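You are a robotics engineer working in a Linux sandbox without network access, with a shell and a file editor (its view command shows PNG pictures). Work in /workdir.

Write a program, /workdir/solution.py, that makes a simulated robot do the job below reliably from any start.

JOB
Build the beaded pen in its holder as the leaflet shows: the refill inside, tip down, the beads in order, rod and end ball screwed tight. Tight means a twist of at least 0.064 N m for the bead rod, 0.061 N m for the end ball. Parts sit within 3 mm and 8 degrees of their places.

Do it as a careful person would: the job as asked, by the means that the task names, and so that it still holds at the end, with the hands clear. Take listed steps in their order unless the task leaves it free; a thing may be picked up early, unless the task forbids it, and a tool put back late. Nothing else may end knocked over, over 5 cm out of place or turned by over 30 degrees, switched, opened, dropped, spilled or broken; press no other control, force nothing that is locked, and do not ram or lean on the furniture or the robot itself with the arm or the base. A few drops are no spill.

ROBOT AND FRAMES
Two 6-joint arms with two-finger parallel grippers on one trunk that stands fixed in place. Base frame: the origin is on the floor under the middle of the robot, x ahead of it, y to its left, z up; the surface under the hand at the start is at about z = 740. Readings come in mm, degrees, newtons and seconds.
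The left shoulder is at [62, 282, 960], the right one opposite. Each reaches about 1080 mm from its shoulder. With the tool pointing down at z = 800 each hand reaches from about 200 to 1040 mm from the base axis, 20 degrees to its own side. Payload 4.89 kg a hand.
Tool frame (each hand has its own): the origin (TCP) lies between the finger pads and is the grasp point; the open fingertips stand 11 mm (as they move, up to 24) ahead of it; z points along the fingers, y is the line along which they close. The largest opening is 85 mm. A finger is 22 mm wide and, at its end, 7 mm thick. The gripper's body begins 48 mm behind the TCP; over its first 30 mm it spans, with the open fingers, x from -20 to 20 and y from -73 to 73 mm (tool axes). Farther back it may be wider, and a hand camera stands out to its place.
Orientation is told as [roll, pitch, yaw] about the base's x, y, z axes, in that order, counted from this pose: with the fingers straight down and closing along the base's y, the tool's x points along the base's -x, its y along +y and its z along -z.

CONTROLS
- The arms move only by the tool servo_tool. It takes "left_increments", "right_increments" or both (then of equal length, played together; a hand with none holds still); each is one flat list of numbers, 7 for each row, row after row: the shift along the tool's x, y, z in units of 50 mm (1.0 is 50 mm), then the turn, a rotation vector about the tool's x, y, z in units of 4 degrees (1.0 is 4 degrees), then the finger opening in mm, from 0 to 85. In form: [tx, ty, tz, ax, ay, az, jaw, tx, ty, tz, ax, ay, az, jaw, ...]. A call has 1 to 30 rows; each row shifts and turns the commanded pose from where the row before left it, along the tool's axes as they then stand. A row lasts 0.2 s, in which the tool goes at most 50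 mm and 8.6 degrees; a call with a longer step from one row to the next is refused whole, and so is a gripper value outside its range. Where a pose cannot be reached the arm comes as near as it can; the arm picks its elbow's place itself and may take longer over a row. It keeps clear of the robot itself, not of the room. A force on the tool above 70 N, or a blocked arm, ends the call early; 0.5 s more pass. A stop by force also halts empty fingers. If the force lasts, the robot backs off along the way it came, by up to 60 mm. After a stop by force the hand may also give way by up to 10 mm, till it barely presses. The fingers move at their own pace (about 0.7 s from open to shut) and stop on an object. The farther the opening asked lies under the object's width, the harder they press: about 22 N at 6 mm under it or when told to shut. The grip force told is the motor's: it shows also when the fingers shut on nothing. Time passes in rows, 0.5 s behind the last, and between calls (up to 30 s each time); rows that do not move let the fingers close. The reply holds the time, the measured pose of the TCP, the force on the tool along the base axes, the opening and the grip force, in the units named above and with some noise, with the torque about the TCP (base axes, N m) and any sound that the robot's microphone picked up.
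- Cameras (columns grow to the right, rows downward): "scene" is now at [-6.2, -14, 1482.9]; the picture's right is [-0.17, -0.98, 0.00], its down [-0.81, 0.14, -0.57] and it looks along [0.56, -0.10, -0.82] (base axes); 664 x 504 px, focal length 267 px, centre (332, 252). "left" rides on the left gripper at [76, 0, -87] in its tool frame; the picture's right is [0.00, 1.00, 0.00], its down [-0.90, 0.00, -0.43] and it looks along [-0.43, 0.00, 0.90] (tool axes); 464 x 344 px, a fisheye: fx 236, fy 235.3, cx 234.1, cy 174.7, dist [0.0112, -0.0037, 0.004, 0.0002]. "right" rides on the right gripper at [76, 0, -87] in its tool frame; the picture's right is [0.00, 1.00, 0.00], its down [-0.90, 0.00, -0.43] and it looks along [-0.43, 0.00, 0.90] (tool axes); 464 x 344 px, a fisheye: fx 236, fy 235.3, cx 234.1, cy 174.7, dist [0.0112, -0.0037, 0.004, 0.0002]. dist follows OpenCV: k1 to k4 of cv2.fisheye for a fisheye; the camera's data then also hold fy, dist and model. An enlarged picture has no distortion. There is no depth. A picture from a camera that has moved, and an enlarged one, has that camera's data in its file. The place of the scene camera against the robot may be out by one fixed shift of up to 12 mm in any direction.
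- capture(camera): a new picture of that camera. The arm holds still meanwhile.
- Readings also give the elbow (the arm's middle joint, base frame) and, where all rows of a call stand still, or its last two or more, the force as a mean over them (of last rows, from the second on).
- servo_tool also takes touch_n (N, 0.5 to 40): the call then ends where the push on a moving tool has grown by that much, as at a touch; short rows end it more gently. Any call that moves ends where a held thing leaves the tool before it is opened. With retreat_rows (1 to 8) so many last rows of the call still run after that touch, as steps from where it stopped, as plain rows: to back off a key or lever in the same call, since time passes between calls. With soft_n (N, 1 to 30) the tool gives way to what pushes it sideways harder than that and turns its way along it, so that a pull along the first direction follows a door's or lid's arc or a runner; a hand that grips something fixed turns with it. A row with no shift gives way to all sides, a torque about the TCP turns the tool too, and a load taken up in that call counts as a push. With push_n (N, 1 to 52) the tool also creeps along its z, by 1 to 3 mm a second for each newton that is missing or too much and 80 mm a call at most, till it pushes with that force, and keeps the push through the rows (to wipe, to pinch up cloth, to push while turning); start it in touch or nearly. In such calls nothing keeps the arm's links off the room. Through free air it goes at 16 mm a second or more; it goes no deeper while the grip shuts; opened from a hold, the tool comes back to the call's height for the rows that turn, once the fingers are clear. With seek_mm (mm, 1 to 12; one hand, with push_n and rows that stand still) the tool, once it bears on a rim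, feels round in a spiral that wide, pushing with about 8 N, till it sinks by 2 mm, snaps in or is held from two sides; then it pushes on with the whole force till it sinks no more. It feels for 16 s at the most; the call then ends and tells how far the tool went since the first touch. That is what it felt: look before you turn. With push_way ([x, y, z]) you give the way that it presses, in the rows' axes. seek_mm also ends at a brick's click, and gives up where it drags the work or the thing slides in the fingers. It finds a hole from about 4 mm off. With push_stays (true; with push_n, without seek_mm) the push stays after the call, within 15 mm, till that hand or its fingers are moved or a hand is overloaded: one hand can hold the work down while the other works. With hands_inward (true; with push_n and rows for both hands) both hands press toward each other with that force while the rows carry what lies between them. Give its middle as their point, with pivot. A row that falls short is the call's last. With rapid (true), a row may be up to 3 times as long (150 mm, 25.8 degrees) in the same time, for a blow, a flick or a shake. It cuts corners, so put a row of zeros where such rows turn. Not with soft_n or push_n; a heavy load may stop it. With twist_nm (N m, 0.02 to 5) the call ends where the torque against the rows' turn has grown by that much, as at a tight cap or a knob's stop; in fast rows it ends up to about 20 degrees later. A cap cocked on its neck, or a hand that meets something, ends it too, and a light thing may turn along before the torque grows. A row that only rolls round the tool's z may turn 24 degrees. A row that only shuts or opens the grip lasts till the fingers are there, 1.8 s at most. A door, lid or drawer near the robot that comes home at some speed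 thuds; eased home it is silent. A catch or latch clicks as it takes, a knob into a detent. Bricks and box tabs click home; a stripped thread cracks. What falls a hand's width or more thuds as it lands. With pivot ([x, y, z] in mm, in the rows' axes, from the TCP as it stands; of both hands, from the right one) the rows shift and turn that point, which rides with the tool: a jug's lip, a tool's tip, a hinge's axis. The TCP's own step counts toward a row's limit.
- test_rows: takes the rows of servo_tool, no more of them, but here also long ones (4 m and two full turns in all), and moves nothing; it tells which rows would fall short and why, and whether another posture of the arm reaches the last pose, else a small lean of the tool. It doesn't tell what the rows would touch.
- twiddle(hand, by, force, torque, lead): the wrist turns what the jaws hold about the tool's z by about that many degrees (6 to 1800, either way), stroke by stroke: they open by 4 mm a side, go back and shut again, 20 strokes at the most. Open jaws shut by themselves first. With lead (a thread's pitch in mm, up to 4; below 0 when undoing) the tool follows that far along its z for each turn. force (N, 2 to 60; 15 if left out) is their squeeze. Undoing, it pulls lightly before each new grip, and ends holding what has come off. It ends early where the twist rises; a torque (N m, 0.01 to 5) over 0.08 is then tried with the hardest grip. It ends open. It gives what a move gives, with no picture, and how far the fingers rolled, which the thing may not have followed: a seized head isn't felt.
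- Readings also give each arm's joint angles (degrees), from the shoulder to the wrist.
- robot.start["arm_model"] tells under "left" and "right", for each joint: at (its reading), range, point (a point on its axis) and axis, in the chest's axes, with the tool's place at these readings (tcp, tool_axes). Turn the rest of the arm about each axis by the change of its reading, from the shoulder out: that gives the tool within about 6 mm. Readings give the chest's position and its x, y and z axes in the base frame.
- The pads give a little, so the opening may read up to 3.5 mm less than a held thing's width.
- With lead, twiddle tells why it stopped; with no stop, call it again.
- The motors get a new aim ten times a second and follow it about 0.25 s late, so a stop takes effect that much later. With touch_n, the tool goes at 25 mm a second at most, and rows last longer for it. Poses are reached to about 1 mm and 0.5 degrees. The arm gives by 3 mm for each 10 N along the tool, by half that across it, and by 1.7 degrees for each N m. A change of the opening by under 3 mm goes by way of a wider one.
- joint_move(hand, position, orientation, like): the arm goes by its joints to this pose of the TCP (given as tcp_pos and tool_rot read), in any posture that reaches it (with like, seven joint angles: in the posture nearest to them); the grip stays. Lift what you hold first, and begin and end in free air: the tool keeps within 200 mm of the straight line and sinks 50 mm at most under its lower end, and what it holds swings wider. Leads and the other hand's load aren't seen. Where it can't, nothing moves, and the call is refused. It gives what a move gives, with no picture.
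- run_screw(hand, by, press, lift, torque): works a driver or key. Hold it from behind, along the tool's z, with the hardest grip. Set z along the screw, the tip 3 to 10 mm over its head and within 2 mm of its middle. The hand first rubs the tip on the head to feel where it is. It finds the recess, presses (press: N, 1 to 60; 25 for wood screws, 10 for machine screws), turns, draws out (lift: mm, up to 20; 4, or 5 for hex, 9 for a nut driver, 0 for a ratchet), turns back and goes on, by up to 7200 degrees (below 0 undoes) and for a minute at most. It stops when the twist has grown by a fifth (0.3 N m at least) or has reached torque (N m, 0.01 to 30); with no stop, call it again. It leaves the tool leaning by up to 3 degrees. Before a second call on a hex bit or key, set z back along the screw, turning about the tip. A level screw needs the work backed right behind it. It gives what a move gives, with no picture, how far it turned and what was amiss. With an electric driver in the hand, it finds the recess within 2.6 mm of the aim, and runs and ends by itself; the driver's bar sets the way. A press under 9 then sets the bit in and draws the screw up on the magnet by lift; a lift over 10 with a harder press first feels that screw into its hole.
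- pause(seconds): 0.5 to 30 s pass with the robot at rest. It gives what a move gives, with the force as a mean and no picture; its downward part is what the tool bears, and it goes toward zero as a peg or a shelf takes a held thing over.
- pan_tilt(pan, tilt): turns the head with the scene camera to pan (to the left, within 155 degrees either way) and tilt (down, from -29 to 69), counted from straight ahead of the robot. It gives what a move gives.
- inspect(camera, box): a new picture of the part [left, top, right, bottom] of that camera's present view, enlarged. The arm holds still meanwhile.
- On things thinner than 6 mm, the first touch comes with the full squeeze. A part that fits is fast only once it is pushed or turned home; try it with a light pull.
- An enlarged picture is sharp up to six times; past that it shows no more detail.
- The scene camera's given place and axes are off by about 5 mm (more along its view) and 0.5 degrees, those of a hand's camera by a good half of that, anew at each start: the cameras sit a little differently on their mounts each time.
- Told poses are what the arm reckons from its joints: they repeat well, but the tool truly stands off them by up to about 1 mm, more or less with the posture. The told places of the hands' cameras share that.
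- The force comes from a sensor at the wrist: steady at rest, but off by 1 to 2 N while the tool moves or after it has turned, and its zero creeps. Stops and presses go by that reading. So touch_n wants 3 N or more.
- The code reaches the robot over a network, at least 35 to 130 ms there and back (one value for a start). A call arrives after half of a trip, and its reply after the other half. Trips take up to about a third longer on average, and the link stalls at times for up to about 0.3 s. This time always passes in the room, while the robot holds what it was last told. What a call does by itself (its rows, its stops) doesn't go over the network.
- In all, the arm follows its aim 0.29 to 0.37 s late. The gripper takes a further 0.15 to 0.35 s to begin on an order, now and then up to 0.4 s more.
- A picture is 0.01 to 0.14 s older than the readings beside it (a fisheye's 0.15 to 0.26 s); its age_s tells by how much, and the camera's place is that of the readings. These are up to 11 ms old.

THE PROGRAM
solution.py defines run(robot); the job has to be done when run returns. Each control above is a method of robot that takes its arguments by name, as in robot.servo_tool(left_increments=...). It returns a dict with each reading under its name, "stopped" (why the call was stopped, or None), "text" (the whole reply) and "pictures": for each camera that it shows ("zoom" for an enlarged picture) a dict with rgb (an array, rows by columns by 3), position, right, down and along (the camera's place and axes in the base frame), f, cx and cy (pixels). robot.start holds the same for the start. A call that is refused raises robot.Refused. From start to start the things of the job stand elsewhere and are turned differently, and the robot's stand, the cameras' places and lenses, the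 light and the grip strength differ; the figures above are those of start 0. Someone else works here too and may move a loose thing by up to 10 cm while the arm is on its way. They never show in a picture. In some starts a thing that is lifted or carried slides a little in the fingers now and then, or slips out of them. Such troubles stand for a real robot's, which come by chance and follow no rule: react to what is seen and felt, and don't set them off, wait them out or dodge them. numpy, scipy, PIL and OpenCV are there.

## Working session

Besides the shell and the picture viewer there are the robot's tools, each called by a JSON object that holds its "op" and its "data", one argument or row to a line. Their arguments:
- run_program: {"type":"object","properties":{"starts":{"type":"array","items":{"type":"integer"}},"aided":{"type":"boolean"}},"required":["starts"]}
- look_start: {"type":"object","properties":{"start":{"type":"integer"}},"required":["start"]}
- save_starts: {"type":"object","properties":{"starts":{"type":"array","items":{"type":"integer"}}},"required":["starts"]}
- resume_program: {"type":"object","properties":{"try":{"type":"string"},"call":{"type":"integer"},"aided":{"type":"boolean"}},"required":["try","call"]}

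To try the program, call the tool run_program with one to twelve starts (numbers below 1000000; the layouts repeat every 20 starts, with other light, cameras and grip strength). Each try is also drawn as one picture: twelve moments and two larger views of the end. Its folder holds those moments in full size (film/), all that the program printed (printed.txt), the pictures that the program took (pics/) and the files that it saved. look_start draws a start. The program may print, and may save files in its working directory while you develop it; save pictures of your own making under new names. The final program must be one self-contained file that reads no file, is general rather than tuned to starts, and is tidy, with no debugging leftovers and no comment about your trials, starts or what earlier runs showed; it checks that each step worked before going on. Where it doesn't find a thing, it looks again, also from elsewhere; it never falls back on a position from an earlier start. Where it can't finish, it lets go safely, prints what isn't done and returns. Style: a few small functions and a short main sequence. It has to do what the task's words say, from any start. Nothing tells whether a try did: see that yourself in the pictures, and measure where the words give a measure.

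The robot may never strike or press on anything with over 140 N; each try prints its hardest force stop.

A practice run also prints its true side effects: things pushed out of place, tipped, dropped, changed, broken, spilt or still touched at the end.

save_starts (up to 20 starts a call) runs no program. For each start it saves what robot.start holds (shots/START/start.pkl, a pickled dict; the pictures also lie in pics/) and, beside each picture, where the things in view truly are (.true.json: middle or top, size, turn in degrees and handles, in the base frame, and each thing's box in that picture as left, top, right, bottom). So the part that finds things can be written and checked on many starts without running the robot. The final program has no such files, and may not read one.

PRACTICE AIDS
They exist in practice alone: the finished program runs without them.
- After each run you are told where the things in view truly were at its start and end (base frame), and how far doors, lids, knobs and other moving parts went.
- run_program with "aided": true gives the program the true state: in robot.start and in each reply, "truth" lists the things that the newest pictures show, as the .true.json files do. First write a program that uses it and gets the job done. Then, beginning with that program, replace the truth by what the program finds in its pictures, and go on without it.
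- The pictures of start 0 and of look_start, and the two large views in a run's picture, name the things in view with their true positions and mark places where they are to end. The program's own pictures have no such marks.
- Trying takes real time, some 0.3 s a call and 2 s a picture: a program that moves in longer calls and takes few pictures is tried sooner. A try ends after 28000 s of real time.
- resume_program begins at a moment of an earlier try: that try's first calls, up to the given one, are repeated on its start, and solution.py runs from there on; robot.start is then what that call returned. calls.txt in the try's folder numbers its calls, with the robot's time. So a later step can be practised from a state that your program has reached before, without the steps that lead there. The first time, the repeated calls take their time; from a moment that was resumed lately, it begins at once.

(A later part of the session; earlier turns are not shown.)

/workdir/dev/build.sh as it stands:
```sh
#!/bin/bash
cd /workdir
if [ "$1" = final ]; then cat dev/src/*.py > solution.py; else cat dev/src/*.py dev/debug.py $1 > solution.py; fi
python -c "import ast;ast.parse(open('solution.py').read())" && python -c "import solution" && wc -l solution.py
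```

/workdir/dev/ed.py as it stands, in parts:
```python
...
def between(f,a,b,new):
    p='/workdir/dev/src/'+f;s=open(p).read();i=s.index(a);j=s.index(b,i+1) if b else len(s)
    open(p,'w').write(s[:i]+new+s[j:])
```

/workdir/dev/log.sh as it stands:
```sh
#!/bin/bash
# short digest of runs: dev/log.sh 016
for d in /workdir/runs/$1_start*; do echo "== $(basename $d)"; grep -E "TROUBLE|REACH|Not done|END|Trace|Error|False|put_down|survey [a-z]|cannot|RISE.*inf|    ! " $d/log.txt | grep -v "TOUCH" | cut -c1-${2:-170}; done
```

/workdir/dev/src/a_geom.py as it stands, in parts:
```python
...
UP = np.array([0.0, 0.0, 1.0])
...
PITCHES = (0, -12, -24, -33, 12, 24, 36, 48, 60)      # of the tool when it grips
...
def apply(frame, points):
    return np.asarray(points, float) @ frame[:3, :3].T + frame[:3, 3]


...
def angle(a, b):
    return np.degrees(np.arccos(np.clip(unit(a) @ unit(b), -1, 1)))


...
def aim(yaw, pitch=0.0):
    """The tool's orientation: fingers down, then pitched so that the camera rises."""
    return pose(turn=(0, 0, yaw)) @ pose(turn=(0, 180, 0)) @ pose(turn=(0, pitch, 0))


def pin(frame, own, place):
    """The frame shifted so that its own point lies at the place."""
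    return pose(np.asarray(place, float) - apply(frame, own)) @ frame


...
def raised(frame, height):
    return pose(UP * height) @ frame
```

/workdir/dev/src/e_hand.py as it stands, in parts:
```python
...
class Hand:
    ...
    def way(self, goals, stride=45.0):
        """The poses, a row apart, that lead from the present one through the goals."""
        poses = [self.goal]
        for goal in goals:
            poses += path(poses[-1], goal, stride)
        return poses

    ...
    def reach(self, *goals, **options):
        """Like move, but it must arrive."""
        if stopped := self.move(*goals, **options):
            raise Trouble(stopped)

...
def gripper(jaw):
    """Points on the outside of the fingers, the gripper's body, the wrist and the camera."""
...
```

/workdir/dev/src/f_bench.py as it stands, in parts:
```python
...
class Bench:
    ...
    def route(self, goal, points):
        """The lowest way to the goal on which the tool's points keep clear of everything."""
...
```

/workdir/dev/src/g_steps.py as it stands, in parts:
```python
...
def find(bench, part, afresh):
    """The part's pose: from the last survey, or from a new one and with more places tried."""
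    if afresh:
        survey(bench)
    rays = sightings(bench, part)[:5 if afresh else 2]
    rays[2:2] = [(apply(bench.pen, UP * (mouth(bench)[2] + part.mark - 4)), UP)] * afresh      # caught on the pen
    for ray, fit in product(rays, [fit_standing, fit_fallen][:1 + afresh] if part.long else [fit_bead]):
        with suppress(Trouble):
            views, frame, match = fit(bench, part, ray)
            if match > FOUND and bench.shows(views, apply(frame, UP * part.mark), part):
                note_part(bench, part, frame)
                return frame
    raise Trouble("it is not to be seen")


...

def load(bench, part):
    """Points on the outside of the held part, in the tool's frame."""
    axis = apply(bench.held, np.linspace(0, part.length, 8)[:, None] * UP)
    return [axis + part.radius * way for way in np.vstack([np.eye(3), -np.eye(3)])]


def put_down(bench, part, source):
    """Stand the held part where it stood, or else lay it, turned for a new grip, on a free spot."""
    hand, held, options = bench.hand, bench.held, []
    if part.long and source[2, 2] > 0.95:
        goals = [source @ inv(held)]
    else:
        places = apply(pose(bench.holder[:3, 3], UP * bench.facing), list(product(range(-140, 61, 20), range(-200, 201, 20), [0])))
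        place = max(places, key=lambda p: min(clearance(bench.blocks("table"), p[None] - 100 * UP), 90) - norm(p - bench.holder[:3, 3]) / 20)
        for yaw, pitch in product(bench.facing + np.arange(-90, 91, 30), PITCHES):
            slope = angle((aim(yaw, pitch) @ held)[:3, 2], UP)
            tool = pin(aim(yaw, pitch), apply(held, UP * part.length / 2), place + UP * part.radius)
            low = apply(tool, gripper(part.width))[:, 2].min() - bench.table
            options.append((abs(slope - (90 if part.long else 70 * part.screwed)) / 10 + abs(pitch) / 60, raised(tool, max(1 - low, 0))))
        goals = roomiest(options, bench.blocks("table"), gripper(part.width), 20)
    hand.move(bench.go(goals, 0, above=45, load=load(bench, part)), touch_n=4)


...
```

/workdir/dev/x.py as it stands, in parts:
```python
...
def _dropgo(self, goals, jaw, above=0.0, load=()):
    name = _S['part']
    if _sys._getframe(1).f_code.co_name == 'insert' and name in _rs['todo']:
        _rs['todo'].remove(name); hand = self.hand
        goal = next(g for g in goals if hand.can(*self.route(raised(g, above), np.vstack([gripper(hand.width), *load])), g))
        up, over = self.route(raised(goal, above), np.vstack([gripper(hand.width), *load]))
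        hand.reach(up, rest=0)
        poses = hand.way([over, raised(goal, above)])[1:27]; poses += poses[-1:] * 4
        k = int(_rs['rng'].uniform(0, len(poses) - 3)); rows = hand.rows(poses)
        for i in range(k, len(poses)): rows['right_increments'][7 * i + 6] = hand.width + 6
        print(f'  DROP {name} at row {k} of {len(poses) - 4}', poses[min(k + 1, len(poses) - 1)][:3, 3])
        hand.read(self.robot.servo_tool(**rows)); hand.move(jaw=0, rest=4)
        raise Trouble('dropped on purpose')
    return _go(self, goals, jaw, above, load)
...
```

```bash
cd /workdir; sed -i 's/def load(bench, part)/def held_points(bench, part)/; s/load=load(bench, part)/load=held_points(bench, part)/' dev/src/g_steps.py; timeout 570 python -m dev.t25
```

```text
barrel up yaw 1 pitch -0 at [ 520. -120.  862.] held [-0.  0. 17.] [-0.  0. -1.] inserted
      down yaw 1 pitch -0 at [ 520. -120.  817.] held [-0. -0. 17.] [-0.  0. -1.] axis 0 t0
barrel lying yaw 151 pitch -0 at [ 520.  -120.   811.5] held [ 0.  0. 20.] [ 1.  0. -0.] inserted
      down yaw -90 pitch -0 at [610.11 211.49 766.57] held [ 0. -0. 20.] [ 1.  0. -0.] axis 90 t1
barrel down yaw 1 pitch 0 at [ 520.  -120.   820.4] held [-0.  0. 17.] [-0. -0.  1.] [it must be gripped anew]
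      down yaw -90 pitch 60 at [618.59 196.17 762.8 ] held [-0.  0. 17.] [-0. -0.  1.] axis 120 t1
refill up yaw 1 pitch -0 at [ 520. -120.  868.] held [-0.  0. 17.] [-0. -0. -1.] inserted
      down yaw 1 pitch -0 at [ 520. -120.  823.] held [-0. -0. 17.] [-0. -0. -1.] axis 0 t0
refill lying yaw 151 pitch -0 at [ 520.  -120.   810.3] held [ 0.   0.  22.5] [ 1.  0. -0.] inserted
      down yaw -90 pitch 0 at [606.95 217.17 765.47] held [ 0.  -0.  22.5] [ 1.  0. -0.] axis 90 t1
refill down yaw 1 pitch -0 at [ 520.  -120.   813.4] held [-0.  0. 17.] [ 0. -0.  1.] [it must be gripped anew]
      down yaw 90 pitch 60 at [624.51 185.49 762.8 ] held [-0.  0. 17.] [ 0. -0.  1.] axis 120 t1
bead rod up yaw 1 pitch -0 at [ 520. -120.  862.] held [-0.  0. 17.] [-0.  0. -1.] inserted
      down yaw 1 pitch -0 at [ 520. -120.  817.] held [-0. -0. 17.] [-0.  0. -1.] axis 0 t0
bead rod lying yaw -29 pitch 60 at [ 533.82 -120.    807.96] held [-7. -0. 20.] [-0.5   0.   -0.87] inserted
      down yaw 90 pitch 60 at [605.66 219.51 763.03] held [-7. -0. 20.] [-0.5   0.   -0.87] axis 90 t1
bead rod down yaw 1 pitch -0 at [ 520.  -120.   829.7] held [-0.  0. 17.] [ 0. -0.  1.] [it must be gripped anew]
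      down yaw 90 pitch 60 at [619.83 193.94 762.8 ] held [-0.  0. 17.] [ 0. -0.  1.] axis 120 t1
pink bead up yaw 1 pitch -0 at [ 520.   -120.    790.85] held [ 0.   0.  18.5] [-0.  0. -1.] inserted
      down yaw -90 pitch -0 at [620.19 193.29 766.77] held [ 0.   0.  18.5] [-0.  0. -1.] axis 0 t0
pink bead lying yaw -29 pitch -0 at [ 520.  -120.   791.6] held [-0.   0.  18.5] [ 1. -0.  0.] inserted
      down yaw 90 pitch 60 at [612.45 207.26 762.8 ] held [-0.  -0.  18.5] [ 1. -0.  0.] axis 30 t1
pink bead down yaw 1 pitch -0 at [ 520.   -120.    790.65] held [-0.   0.  18.5] [-0.  0. -1.] inserted
      down yaw -90 pitch 0 at [620.19 193.29 766.77] held [-0.  -0.  18.5] [-0.  0. -1.] axis 0 t1
first spacer up yaw 1 pitch -0 at [ 520.  -120.   790.5] held [-0.   0.  22.5] [-0.  0. -1.] inserted
      down yaw -90 pitch -0 at [620.19 193.29 769.22] held [-0.   0.  22.5] [-0.  0. -1.] axis 0 t4
first spacer lying yaw -29 pitch -0 at [ 520.  -120.   791.6] held [-0. -0. 20.] [ 1. -0.  0.] inserted
      down yaw 90 pitch 60 at [611.8  208.42 762.8 ] held [-0. -0. 20.] [ 1. -0.  0.] axis 30 t1
first spacer down yaw 1 pitch -0 at [ 520.  -120.   790.4] held [-0.  -0.  22.5] [-0.  0. -1.] inserted
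      down yaw -90 pitch 0 at [620.19 193.29 769.22] held [-0.   0.  22.5] [-0.  0. -1.] axis 0 t5
dotted bead up yaw 1 pitch -0 at [ 520.  -120.   791.6] held [-0.   0.  18.5] [-0.  0. -1.] inserted
      down yaw -90 pitch -0 at [620.19 193.29 768.17] held [-0.   0.  18.5] [-0.  0. -1.] axis 0 t1
dotted bead lying yaw -29 pitch -0 at [ 520.   -120.    791.55] held [ 0.  0. 17.] [ 1. -0.  0.] inserted
      down yaw 90 pitch 60 at [613.06 206.15 762.8 ] held [ 0. -0. 17.] [ 1. -0.  0.] axis 30 t0
dotted bead down yaw 1 pitch 0 at [ 520.  -120.   791.5] held [-0.   0.  18.5] [-0. -0. -1.] inserted
      down yaw -90 pitch -0 at [620.19 193.29 768.17] held [-0.   0.  18.5] [-0. -0. -1.] axis 0 t1
second spacer up yaw 1 pitch -0 at [ 520.  -120.   790.5] held [-0.   0.  22.5] [-0.  0. -1.] inserted
      down yaw -90 pitch -0 at [620.19 193.29 769.22] held [-0.   0.  22.5] [-0.  0. -1.] axis 0 t4
second spacer lying yaw -29 pitch -0 at [ 520.  -120.   791.6] held [-0.  0. 20.] [ 1. -0.  0.] inserted
      down yaw 90 pitch 60 at [611.8  208.42 762.8 ] held [-0. -0. 20.] [ 1. -0.  0.] axis 30 t1
second spacer down yaw 1 pitch -0 at [ 520.  -120.   790.4] held [ 0.  -0.  22.5] [-0.  0. -1.] inserted
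      down yaw -90 pitch 0 at [620.19 193.29 769.22] held [ 0.  -0.  22.5] [-0.  0. -1.] axis 0 t5
yellow bead up yaw 1 pitch -0 at [ 520.   -120.    790.85] held [ 0.   0.  18.5] [-0.  0. -1.] inserted
      down yaw 90 pitch -0 at [559.72 -68.9  766.77] held [ 0.   0.  18.5] [-0.  0. -1.] axis 0 t1
yellow bead lying yaw -29 pitch -0 at [ 520.  -120.   791.6] held [-0.  -0.  18.5] [ 1. -0.  0.] inserted
      down yaw -90 pitch 60 at [567.46 -82.86 762.8 ] held [-0.  -0.  18.5] [ 1. -0.  0.] axis 30 t1
yellow bead down yaw 1 pitch -0 at [ 520.   -120.    790.65] held [-0.  -0.  18.5] [-0.  0. -1.] inserted
      down yaw 90 pitch -0 at [559.72 -68.9  766.77] held [-0.  -0.  18.5] [-0.  0. -1.] axis 0 t1
end ball up yaw 1 pitch -0 at [ 520.  -120.   791.9] held [ 0.   0.  21.5] [-0.  0. -1.] inserted
      down yaw 90 pitch 60 at [611.39 209.16 762.8 ] held [ 0.   0.  21.5] [-0. -0. -1.] axis 60 t1
end ball lying yaw -29 pitch 60 at [ 535.12 -120.    788.31] held [-7.   0.  21.5] [-0.5   0.   -0.87] inserted
      down yaw 90 pitch 36 at [617.05 198.95 767.85] held [-7.  -0.  21.5] [-0.5   0.   -0.87] axis 66 t1
end ball down yaw 1 pitch -0 at [ 520.  -120.   791.5] held [-0. -0. 20.] [ 0. -0.  1.] [it must be gripped anew]
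      down yaw 90 pitch 60 at [611.56 208.86 762.8 ] held [-0. -0. 20.] [ 0. -0.  1.] axis 120 t1
```

```bash
cd /workdir; cat > dev/tmp.py <<'EOF'
from dev.ed import *
between('g_steps.py', '        for yaw, pitch in product(bench.facing + np.arange(-90, 91, 30), PITCHES):', '        goals = roomiest', '''        for turn, pitch in product(range(-90, 91, 30), PITCHES):
            tool = pin(aim(bench.facing + turn, pitch), apply(held, UP * part.length / 2), place + UP * part.radius)
            drop = max(bench.table + 1 - apply(tool, gripper(part.width))[:, 2].min(), 0)
            amiss = abs(angle((tool @ held)[:3, 2], UP) - (90 if part.long else 70 * part.screwed))
            options.append((amiss / 10 + drop / 3 + abs(pitch) / 60 + abs(turn) / 200, raised(tool, drop)))
''')
EOF
python -m dev.tmp; dev/build.sh; timeout 570 python -m dev.t25 | grep -A1 "end ball"
```

```text
1242 solution.py
end ball up yaw 1 pitch -0 at [ 520.  -120.   791.9] held [ 0.   0.  21.5] [-0.  0. -1.] inserted
      down yaw 90 pitch 60 at [611.39 209.16 762.8 ] held [ 0.   0.  21.5] [-0. -0. -1.] axis 60 t1
end ball lying yaw -29 pitch 60 at [ 535.12 -120.    788.31] held [-7.   0.  21.5] [-0.5   0.   -0.87] inserted
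      down yaw -60 pitch 36 at [625.74 189.96 767.85] held [-7.  -0.  21.5] [-0.5   0.   -0.87] axis 66 t1
end ball down yaw 1 pitch -0 at [ 520.  -120.   791.5] held [-0.  0. 20.] [ 0. -0.  1.] [it must be gripped anew]
      down yaw 90 pitch 60 at [611.56 208.86 762.8 ] held [-0.  0. 20.] [ 0. -0.  1.] axis 120 t1
```

{"op": "run_program", "data": {
  "starts": [39,50,42,36]
}}

```text
start 39: the program ran to its end; ended at 608 s after 301 calls; force stops 0; side effects: none; picture: runs/026_start39/film.png
truly, at the start (base frame, mm): pen barrel middle [475.0, 124.0, 785.0], turned -76.0 degrees; ink refill middle [487.0, 80.0, 785.0], turned -76.0 degrees; pink bead middle [896.0, -70.0, 747.0], turned 7.0 degrees; gold spacer middle [668.0, -115.0, 757.0], turned -45.0 degrees; dotted bead middle [804.0, -47.0, 748.0], turned 120.0 degrees; gold spacer middle [770.0, -146.0, 757.0], turned -45.0 degrees; yellow bead middle [552.0, -60.0, 747.0], turned 27.0 degrees; bead rod middle [498.0, 35.0, 790.0], turned -76.0 degrees; end ball middle [702.0, -148.0, 760.0], turned -45.0 degrees; beaded pen leaflet middle [808.0, 285.0, 873.0], turned -62.0 degrees; purple bead middle [735.0, -181.0, 761.0], turned -45.0 degrees; pen parts rack middle [486.0, 81.0, 758.0], turned -76.0 degrees; green bead middle [703.0, -80.0, 761.0], turned -45.0 degrees; bead board middle [737.0, -113.0, 749.0], turned -45.0 degrees; green tape middle [858.0, -337.0, 749.0], turned -155.0 degrees; eraser middle [911.0, -284.0, 748.0], turned -37.0 degrees
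truly, at the end (base frame, mm): pen barrel middle [636.0, 42.0, 787.0], turned -49.0 degrees; ink refill middle [636.0, 41.0, 800.0], turned -79.0 degrees; pink bead middle [635.0, 42.0, 853.0], turned 13.0 degrees; gold spacer middle [635.0, 42.0, 863.0], turned -47.0 degrees; dotted bead middle [636.0, 42.0, 874.0], turned 107.0 degrees; gold spacer middle [636.0, 42.0, 885.0], turned -47.0 degrees; yellow bead middle [636.0, 42.0, 895.0], turned 22.0 degrees; bead rod middle [636.0, 42.0, 864.0], turned -43.0 degrees; end ball middle [636.0, 42.0, 908.0], turned -56.0 degrees; pen parts rack middle [487.0, 80.0, 758.0], turned -76.0 degrees; beaded pen leaflet middle [808.0, 285.0, 873.0], turned -62.0 degrees; green bead middle [703.0, -80.0, 761.0], turned -45.0 degrees; bead board middle [737.0, -113.0, 749.0], turned -45.0 degrees; purple bead middle [735.0, -181.0, 761.0], turned -45.0 degrees
truly, parts that move: club box left back ear turns from 90 (shut) to 0 (open) degrees: 0 at the start, 0 to 0 on the way, 0 at the end; club box left front ear turns from 90 (shut) to 0 (open) degrees: -0 at the start, -0 to -0 on the way, -0 at the end; club box left side turns from 90 (shut) to 0 (open) degrees: 0 at the start, 0 to 0 on the way, 0 at the end
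END built 9 troubles 0 calls 301 time 608.4 real 820 cpu 38

start 50: the program ran to its end; ended at 637 s after 317 calls; force stops 0; side effects: none; picture: runs/026_start50/film.png
truly, at the start (base frame, mm): pen barrel middle [389.0, 89.0, 785.0], turned -22.0 degrees; ink refill middle [432.0, 73.0, 785.0], turned -22.0 degrees; pink bead middle [737.0, 36.0, 748.0], turned 79.0 degrees; gold spacer middle [579.0, -28.0, 757.0], turned -45.0 degrees; dotted bead middle [722.0, -155.0, 748.0], turned 118.0 degrees; gold spacer middle [681.0, -59.0, 757.0], turned -45.0 degrees; yellow bead middle [503.0, 75.0, 748.0], turned -55.0 degrees; bead rod middle [474.0, 54.0, 790.0], turned -22.0 degrees; end ball middle [612.0, -62.0, 760.0], turned -45.0 degrees; beaded pen leaflet middle [736.0, 227.0, 873.0], turned -37.0 degrees; green tape middle [788.0, -266.0, 749.0], turned -155.0 degrees; purple bead middle [645.0, -95.0, 761.0], turned -45.0 degrees; eraser middle [841.0, -213.0, 748.0], turned -37.0 degrees; club box left front ear middle [846.0, -336.0, 741.0], turned to -0.0 degrees (shut 90.0, open 0.0); pen parts rack middle [431.0, 72.0, 758.0], turned -22.0 degrees; green bead middle [614.0, 7.0, 761.0], turned -45.0 degrees
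truly, at the end (base frame, mm): pen barrel middle [565.0, 112.0, 787.0], turned -48.0 degrees; ink refill middle [565.0, 112.0, 800.0], turned -24.0 degrees; pink bead middle [565.0, 112.0, 853.0], turned 59.0 degrees; gold spacer middle [565.0, 113.0, 863.0], turned -52.0 degrees; dotted bead middle [565.0, 112.0, 874.0], turned 122.0 degrees; gold spacer middle [565.0, 112.0, 885.0], turned -54.0 degrees; yellow bead middle [565.0, 112.0, 895.0], turned -170.0 degrees; bead rod middle [565.0, 112.0, 864.0], turned 19.0 degrees; end ball middle [565.0, 112.0, 908.0], turned -47.0 degrees; pen parts rack middle [429.0, 73.0, 758.0], turned -21.0 degrees; beaded pen leaflet middle [736.0, 227.0, 873.0], turned -37.0 degrees; green bead middle [614.0, 7.0, 761.0], turned -45.0 degrees; bead board middle [647.0, -26.0, 749.0], turned -45.0 degrees; purple bead middle [645.0, -95.0, 761.0], turned -45.0 degrees
truly, parts that move: club box left front ear turns from 90 (shut) to 0 (open) degrees: -0 at the start, -0 to -0 on the way, -0 at the end; club box left side turns from 90 (shut) to 0 (open) degrees: 0 at the start, 0 to 0 on the way, 0 at the end
END built 9 troubles 0 calls 317 time 636.6 real 846 cpu 42

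start 42: the program ran to its end; ended at 625 s after 325 calls; force stops 0; side effects: none; picture: runs/026_start42/film.png
truly, at the start (base frame, mm): pen barrel middle [488.0, 197.0, 785.0], turned -67.0 degrees; ink refill middle [507.0, 156.0, 785.0], turned -67.0 degrees; pink bead middle [545.0, 284.0, 747.0], turned -141.0 degrees; dotted bead middle [563.0, 68.0, 748.0], turned 114.0 degrees; yellow bead middle [813.0, -66.0, 747.0], turned -176.0 degrees; bead rod middle [524.0, 113.0, 790.0], turned -67.0 degrees; beaded pen leaflet middle [731.0, 332.0, 873.0], turned -51.0 degrees; green bead middle [696.0, -1.0, 761.0], turned -10.0 degrees; pen parts rack middle [506.0, 156.0, 758.0], turned -67.0 degrees; purple bead middle [780.0, -67.0, 761.0], turned -10.0 degrees; bead board middle [742.0, -9.0, 749.0], turned -10.0 degrees; green tape middle [823.0, -231.0, 749.0], turned -155.0 degrees
truly, at the end (base frame, mm): pen barrel middle [600.0, 148.0, 788.0], turned -47.0 degrees; ink refill middle [600.0, 148.0, 800.0], turned -66.0 degrees; pink bead middle [600.0, 149.0, 853.0], turned -135.0 degrees; gold spacer middle [600.0, 149.0, 863.0], turned -8.0 degrees; dotted bead middle [600.0, 149.0, 874.0], turned 113.0 degrees; gold spacer middle [600.0, 149.0, 885.0], turned -12.0 degrees; yellow bead middle [600.0, 149.0, 895.0], turned -126.0 degrees; bead rod middle [600.0, 149.0, 864.0], turned -28.0 degrees; end ball middle [599.0, 149.0, 908.0], turned -19.0 degrees; green bead middle [696.0, -1.0, 761.0], turned -10.0 degrees; beaded pen leaflet middle [731.0, 332.0, 873.0], turned -51.0 degrees; pen parts rack middle [506.0, 156.0, 758.0], turned -67.0 degrees; bead board middle [742.0, -9.0, 749.0], turned -10.0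 degrees; purple bead middle [780.0, -67.0, 761.0], turned -10.0 degrees
truly, parts that move: club box left front ear turns from 90 (shut) to 0 (open) degrees: -0 at the start, -0 to -0 on the way, -0 at the end; club box left side turns from 90 (shut) to 0 (open) degrees: 0 at the start, 0 to 0 on the way, 0 at the end; club box left back ear turns from 90 (shut) to 0 (open) degrees: 0 at the start, 0 to 0 on the way, 0 at the end; club box left lid wing turns from 90 (shut) to 0 (open) degrees: 0 at the start, 0 to 0 on the way, 0 at the end
END built 9 troubles 0 calls 325 time 624.9 real 875 cpu 45

start 36: the program ran to its end; ended at 600 s after 329 calls; force stops 0; side effects: none; picture: runs/026_start36/film.png
truly, at the start (base frame, mm): pen barrel middle [473.0, 131.0, 785.0], turned -81.0 degrees; ink refill middle [481.0, 86.0, 785.0], turned -81.0 degrees; pink bead middle [671.0, -161.0, 747.0], turned -128.0 degrees; gold spacer middle [672.0, -55.0, 757.0], turned -58.0 degrees; dotted bead middle [590.0, -54.0, 748.0], turned 101.0 degrees; yellow bead middle [546.0, -11.0, 747.0], turned 88.0 degrees; bead rod middle [487.0, 40.0, 790.0], turned -81.0 degrees; pen parts rack middle [480.0, 87.0, 758.0], turned -81.0 degrees; purple bead middle [722.0, -135.0, 761.0], turned -58.0 degrees; green bead middle [714.0, -29.0, 761.0], turned -58.0 degrees; bead board middle [740.0, -68.0, 749.0], turned -58.0 degrees; beaded pen leaflet middle [845.0, 195.0, 873.0], turned -32.0 degrees; green tape middle [894.0, -301.0, 749.0], turned -155.0 degrees
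truly, at the end (base frame, mm): pen barrel middle [671.0, 77.0, 787.0], turned -109.0 degrees; ink refill middle [671.0, 77.0, 800.0], turned -79.0 degrees; pink bead middle [671.0, 77.0, 853.0], turned -135.0 degrees; gold spacer middle [671.0, 77.0, 885.0], turned -61.0 degrees; dotted bead middle [671.0, 77.0, 874.0], turned 100.0 degrees; gold spacer middle [671.0, 77.0, 863.0], turned -64.0 degrees; yellow bead middle [671.0, 77.0, 895.0], turned 88.0 degrees; bead rod middle [671.0, 77.0, 864.0], turned -44.0 degrees; end ball middle [671.0, 77.0, 908.0], turned -75.0 degrees; beaded pen leaflet middle [845.0, 195.0, 873.0], turned -32.0 degrees; pen parts rack middle [480.0, 86.0, 758.0], turned -81.0 degrees; green bead middle [714.0, -29.0, 761.0], turned -58.0 degrees; bead board middle [740.0, -68.0, 749.0], turned -58.0 degrees; purple bead middle [722.0, -135.0, 761.0], turned -58.0 degrees
truly, parts that move: club box left front ear turns from 90 (shut) to 0 (open) degrees: -0 at the start, -0 to -0 on the way, -0 at the end; club box left side turns from 90 (shut) to 0 (open) degrees: 0 at the start, 0 to 0 on the way, 0 at the end; club box left back ear turns from 90 (shut) to 0 (open) degrees: 0 at the start, 0 to 0 on the way, 0 at the end
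END built 9 troubles 1 calls 329 time 600.4 real 833 cpu 41
```

```bash
cd /workdir; cp -r dev/src dev/src_026; dev/log.sh 026 | grep -v cannot; grep -h "tint" runs/026_*/log.txt | awk '{k=$2" "$3; print}' | sed 's/    tint //' | sort | awk '{print}' | cut -c1-90 | awk '{n=($1=="barrel"||$1=="refill")?$1:$1" "$2; v=($1=="barrel"||$1=="refill")?$3:$4; a[n]=a[n]" "v} END {for (k in a) print k, a[k]}'; grep -A14 "find yellow" runs/026_start50/log.txt | cut -c1-200; grep -c cannot runs/026_*/log.txt
```

```text
== 026_start36
    ! 122 the twist at the wrist rose to the torque asked for ['fingers rolled: 914.0', 'strokes: 7'] [670.19  78.42 860.57] F [4.2, -2.8, 3.5] w 22.0
  TROUBLE in find end ball [272]: it is not to be seen
    RISE end ball inf lean 0.2 
[280] survey end ball
    ! 319 None ['fingers rolled: 1140.0', 'strokes: 7'] [668.22  77.68 926.43] F [4.9, -3.1, 5.1] w 19.4
    ! 320 the twist at the wrist rose to the torque asked for ['fingers rolled: 188.0', 'strokes: 4'] [669.42  77.68 925.93] F [1.5, -0.8, 1.3] w 19.4
END built 9 troubles 1 calls 329 time 600.4 real 833 cpu 41
== 026_start39
    ! 121 the twist at the wrist rose to the torque asked for ['fingers rolled: 943.0', 'strokes: 8'] [635.15  41.98 863.03] F [-0.9, -0.5, -0.5] w 21.6
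    ! 291 None ['fingers rolled: 1110.0', 'strokes: 7'] [636.29  41.89 926.97] F [-3.3, 0.2, 1.7] w 18.8
    ! 292 the twist at the wrist rose to the torque asked for ['fingers rolled: 206.0', 'strokes: 4'] [636.59  41.79 927.07] F [-1.9, 0.4, 1.4] w 19.2
END built 9 troubles 0 calls 301 time 608.4 real 820 cpu 38
== 026_start42
    ! 146 the twist at the wrist rose to the torque asked for ['fingers rolled: 961.0', 'strokes: 8'] [601.19 147.89 861.83] F [1.2, 5.5, -2.7] w 22.1
    ! 315 None ['fingers rolled: 1110.0', 'strokes: 7'] [599.21 150.76 926.6 ] F [4.6, 16.5, -9.0] w 19.5
    ! 316 the twist at the wrist rose to the torque asked for ['fingers rolled: 204.0', 'strokes: 4'] [598.81 149.56 927.  ] F [1.8, 6.2, -3.1] w 19.5
END built 9 troubles 0 calls 325 time 624.9 real 875 cpu 45
== 026_start50
    ! 122 the twist at the wrist rose to the torque asked for ['fingers rolled: 905.0', 'strokes: 7'] [566.22 112.68 862.3 ] F [-0.7, -0.5, 9.4] w 21.9
    ! 307 None ['fingers rolled: 1130.0', 'strokes: 7'] [564.99 111.53 927.23] F [-0.2, -1.3, 12.1] w 19.5
    ! 308 the twist at the wrist rose to the torque asked for ['fingers rolled: 213.0', 'strokes: 4'] [565.29 112.23 926.83] F [0.3, -0.1, 4.9] w 19.2
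END built 9 troubles 0 calls 317 time 636.6 real 846 cpu 42
bead rod  0.01 0.02 0.03 0.03 0.04 0.04 0.04 0.05 0.05 0.06 0.06 0.07
barrel  0.02 0.03 0.03 0.06 0.07 0.10 0.12 0.13
end ball  0.01 0.01 0.01 0.02 0.02 0.02 0.02 0.02 0.03 0.03 0.03 0.03 0.05 0.06 0.06 0.07
first spacer  0.01 0.02 0.02 0.04 0.04 0.06 0.07 0.07
pink bead  0.00 0.01 0.01 0.01 0.02 0.02 0.02 0.02 0.04 0.06 0.06 0.06
yellow bead  0.01 0.03 0.05 0.07 0.07 0.08 0.08 0.08 0.09 0.09 0.09 0.10
second spacer  0.02 0.03 0.03 0.04 0.05 0.05 0.05 0.08
refill  0.02 0.05 0.05 0.07 0.07 0.08 0.08 0.09
dotted bead  0.00 0.01 0.01 0.01 0.01 0.01 0.01 0.01
[238] find yellow bead
    fit83 fit_bead m=0.78 at [504.35  75.05 748.07] tilt 0.0 d [-1.93 -0.25 -3.12] [0. 0. 0.]
    tint yellow bead True 0.07 [ 0.03 -1.18] [ 0.08 -1.14]
    bore [0.9  0.43 0.12] 0.52
    bore [0.9  0.43 0.12] 0.53
    bore [0.91 0.41 0.11] 0.82
    fit84 fit_bead m=0.71 at [504.37  75.   747.99] tilt 81.4 d [ 0.02 -0.04 -0.08] [ 0.8 -2.  -0.3]
    tint yellow bead True 0.05 [ 0.04 -1.17] [ 0.08 -1.13] [ 0.08 -1.07] [ 0.06 -1.18]
[250] pick yellow bead
    fit85 pick m=0.68 at [504.06  75.05 747.99] tilt 81.4 d [-0.31  0.04  0.  ] [-0. -0. -0.]
    tool [502.9   74.09 792.55] yaw 24 tilt 24 w 15.6 held [ 6.43 -0.   18.33] [ 0.96  0.   -0.27] foot [-62.18 -19.57  34.06]
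[256] insert yellow bead
    fit86 measure_held m=0.89 at [567.66 112.3  929.13] tilt 16.6 d [-3.38  0.4   0.08] [ 7.1 -5.4 14.5]
    fit87 measure_mouth m=0.68 at [566.5  111.99 908.08] tilt 0.2 d [-0.01 -0.1  -0.01] [ 0.  0. -0.]
    ! 262 TOUCH [] [582.53 103.13 904.02] F [-0.3, -0.7, 2.5] w 15.6
runs/026_start36/log.txt:2
runs/026_start39/log.txt:0
runs/026_start42/log.txt:0
runs/026_start50/log.txt:1
```

```bash
cd /workdir; grep -h "fit_bead\|bore\|find " runs/026_start36/log.txt runs/026_start50/log.txt | cut -c1-120; grep -B8 -A8 TROUBLE runs/026_start36/log.txt | cut -c1-200
```

```text
[38] find barrel
[65] find refill
[91] find bead rod
[130] find pink bead
    fit55 fit_bead m=0.97 at [ 670.55 -160.14  746.47] tilt 0.0 d [-0.74  1.14 -4.02] [0. 0. 0.]
    bore [-0.    0.01  1.  ] 1.77
    fit56 fit_bead m=0.97 at [ 670.56 -160.14  746.41] tilt 0.2 d [ 0.01  0.   -0.06] [0.5 0.1 0.1]
[156] find first spacer
    fit63 fit_bead m=0.95 at [ 764.25 -107.32  756.05] tilt 0.5 d [-2.53  4.24  5.56] [-0.4  0.1  0. ]
[182] find dotted bead
    fit70 fit_bead m=0.95 at [589.94 -53.86 747.62] tilt 0.3 d [ 0.21  2.   -2.87] [ 0.2 -0.3 -0. ]
[208] find second spacer
    fit77 fit_bead m=0.86 at [671.72 -54.81 756.18] tilt 0.5 d [-0.57  3.03  5.69] [0.2 0.5 0. ]
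[234] find yellow bead
    fit83 fit_bead m=0.97 at [545.36 -10.83 746.35] tilt 0.0 d [-0.61  1.25 -4.14] [0. 0. 0.]
    bore [ 0.01 -0.02  1.  ] 1.78
    fit84 fit_bead m=0.97 at [545.39 -10.82 746.27] tilt 0.2 d [ 0.03  0.01 -0.07] [-0.7 -0.6  0.2]
[260] find end ball
    fit91 fit_bead m=0.46 at [714.59 -27.3  762.13] tilt 0.0 d [-2.46  3.68 11.64] [0. 0. 0.]
  TROUBLE in find end ball [272]: it is not to be seen
[280] find end ball
    fit94 fit_bead m=0.69 at [697.01 -94.47 758.44] tilt 0.0 d [ 2.52 -3.17  7.96] [0. 0. 0.]
[37] find barrel
[65] find refill
[91] find bead rod
[130] find pink bead
    fit55 fit_bead m=0.85 at [738.1   35.84 747.97] tilt 0.0 d [-0.58 -0.72 -3.22] [0. 0. 0.]
    bore [ 0.94 -0.32  0.15] 0.47
    bore [-0.93  0.26 -0.25] 0.85
    fit56 fit_bead m=0.76 at [738.15  35.88 748.01] tilt 106.2 d [0.05 0.04 0.04] [-1.  -1.5  0. ]
[160] find first spacer
    fit63 fit_bead m=0.87 at [580.26 -28.48 756.98] tilt 0.2 d [-0.51  1.5   5.79] [-0.2 -0.1 -0. ]
[186] find dotted bead
    fit70 fit_bead m=0.86 at [ 723.28 -155.03  748.25] tilt 0.3 d [-1.49  2.07 -2.93] [ 0.1 -0.3  0. ]
[212] find second spacer
    fit77 fit_bead m=0.89 at [682.17 -59.42 756.98] tilt 0.1 d [-2.88  2.34  5.79] [ 0.1 -0.  -0. ]
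[238] find yellow bead
    fit83 fit_bead m=0.78 at [504.35  75.05 748.07] tilt 0.0 d [-1.93 -0.25 -3.12] [0. 0. 0.]
    bore [0.9  0.43 0.12] 0.52
    bore [0.9  0.43 0.12] 0.53
    bore [0.91 0.41 0.11] 0.82
    fit84 fit_bead m=0.71 at [504.37  75.   747.99] tilt 81.4 d [ 0.02 -0.04 -0.08] [ 0.8 -2.  -0.3]
[270] find end ball
    fit91 fit_bead m=0.74 at [613.49 -61.73 759.4 ] tilt 0.0 d [ 2.92 -2.94  8.21] [0. 0. 0.]
[254] on_pen yellow bead
    fit88 on_pen m=0.90 at [670.76  77.06 894.42] tilt 0.5 d [ 0.72 -0.47 -1.52] [-0.3 -0.2  0. ]
    tint yellow bead True 0.03 [ 0.03 -1.11] [ 0.06 -1.  ]
    fit89 measure_mouth m=0.60 at [670.62  77.3  907.52] tilt 0.3 d [-0.16  0.31  0.13] [0. 0. 0.]
    RISE yellow bead -0.52 lean 0.2 
[260] add end ball
[260] find end ball
    fit91 fit_bead m=0.46 at [714.59 -27.3  762.13] tilt 0.0 d [-2.46  3.68 11.64] [0. 0. 0.]
  TROUBLE in find end ball [272]: it is not to be seen
[274] on_pen end ball
    fit92 on_pen m=0.27 at [667.24  78.98 901.66] tilt 0.2 d [-3.38  1.68 -6.12] [ 0. -0.  0.]
    RISE end ball inf lean 0.2 
[280] find end ball
[280] survey end ball
    cannot row 9, 10, 11 (row 9: joint 3 at its end (1 is at the shoulder); short by 7.0 mm and 1.0 degrees; no 
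    survey 93 wood [ 0.15 -0.42  5.12]
    fit94 fit_bead m=0.69 at [697.01 -94.47 758.44] tilt 0.0 d [ 2.52 -3.17  7.96] [0. 0. 0.]
```

```bash
cd /workdir; cat > dev/tmp.py <<'EOF'
from dev.ed import *
sub('g_steps.py', '[:5 if afresh else 2]', '[:5 if afresh else 3]')
sub('dev/drop.py', '''        up, over = self.route(raised(goal, above), np.vstack([gripper(hand.width), *load]))
        hand.reach(up, rest=0)
        poses = hand.way([over, raised(goal, above)])[1:27]''', '''        poses = hand.way(self.route(raised(goal, above), np.vstack([gripper(hand.width), *load])))[1:27]''')
EOF
python -m dev.tmp; (cat dev/drop.py; echo "MODE, SALT, ATTEMPTS = 'mix', 1, 6") > dev/x.py; dev/build.sh dev/x.py
```

```text
1277 solution.py
```

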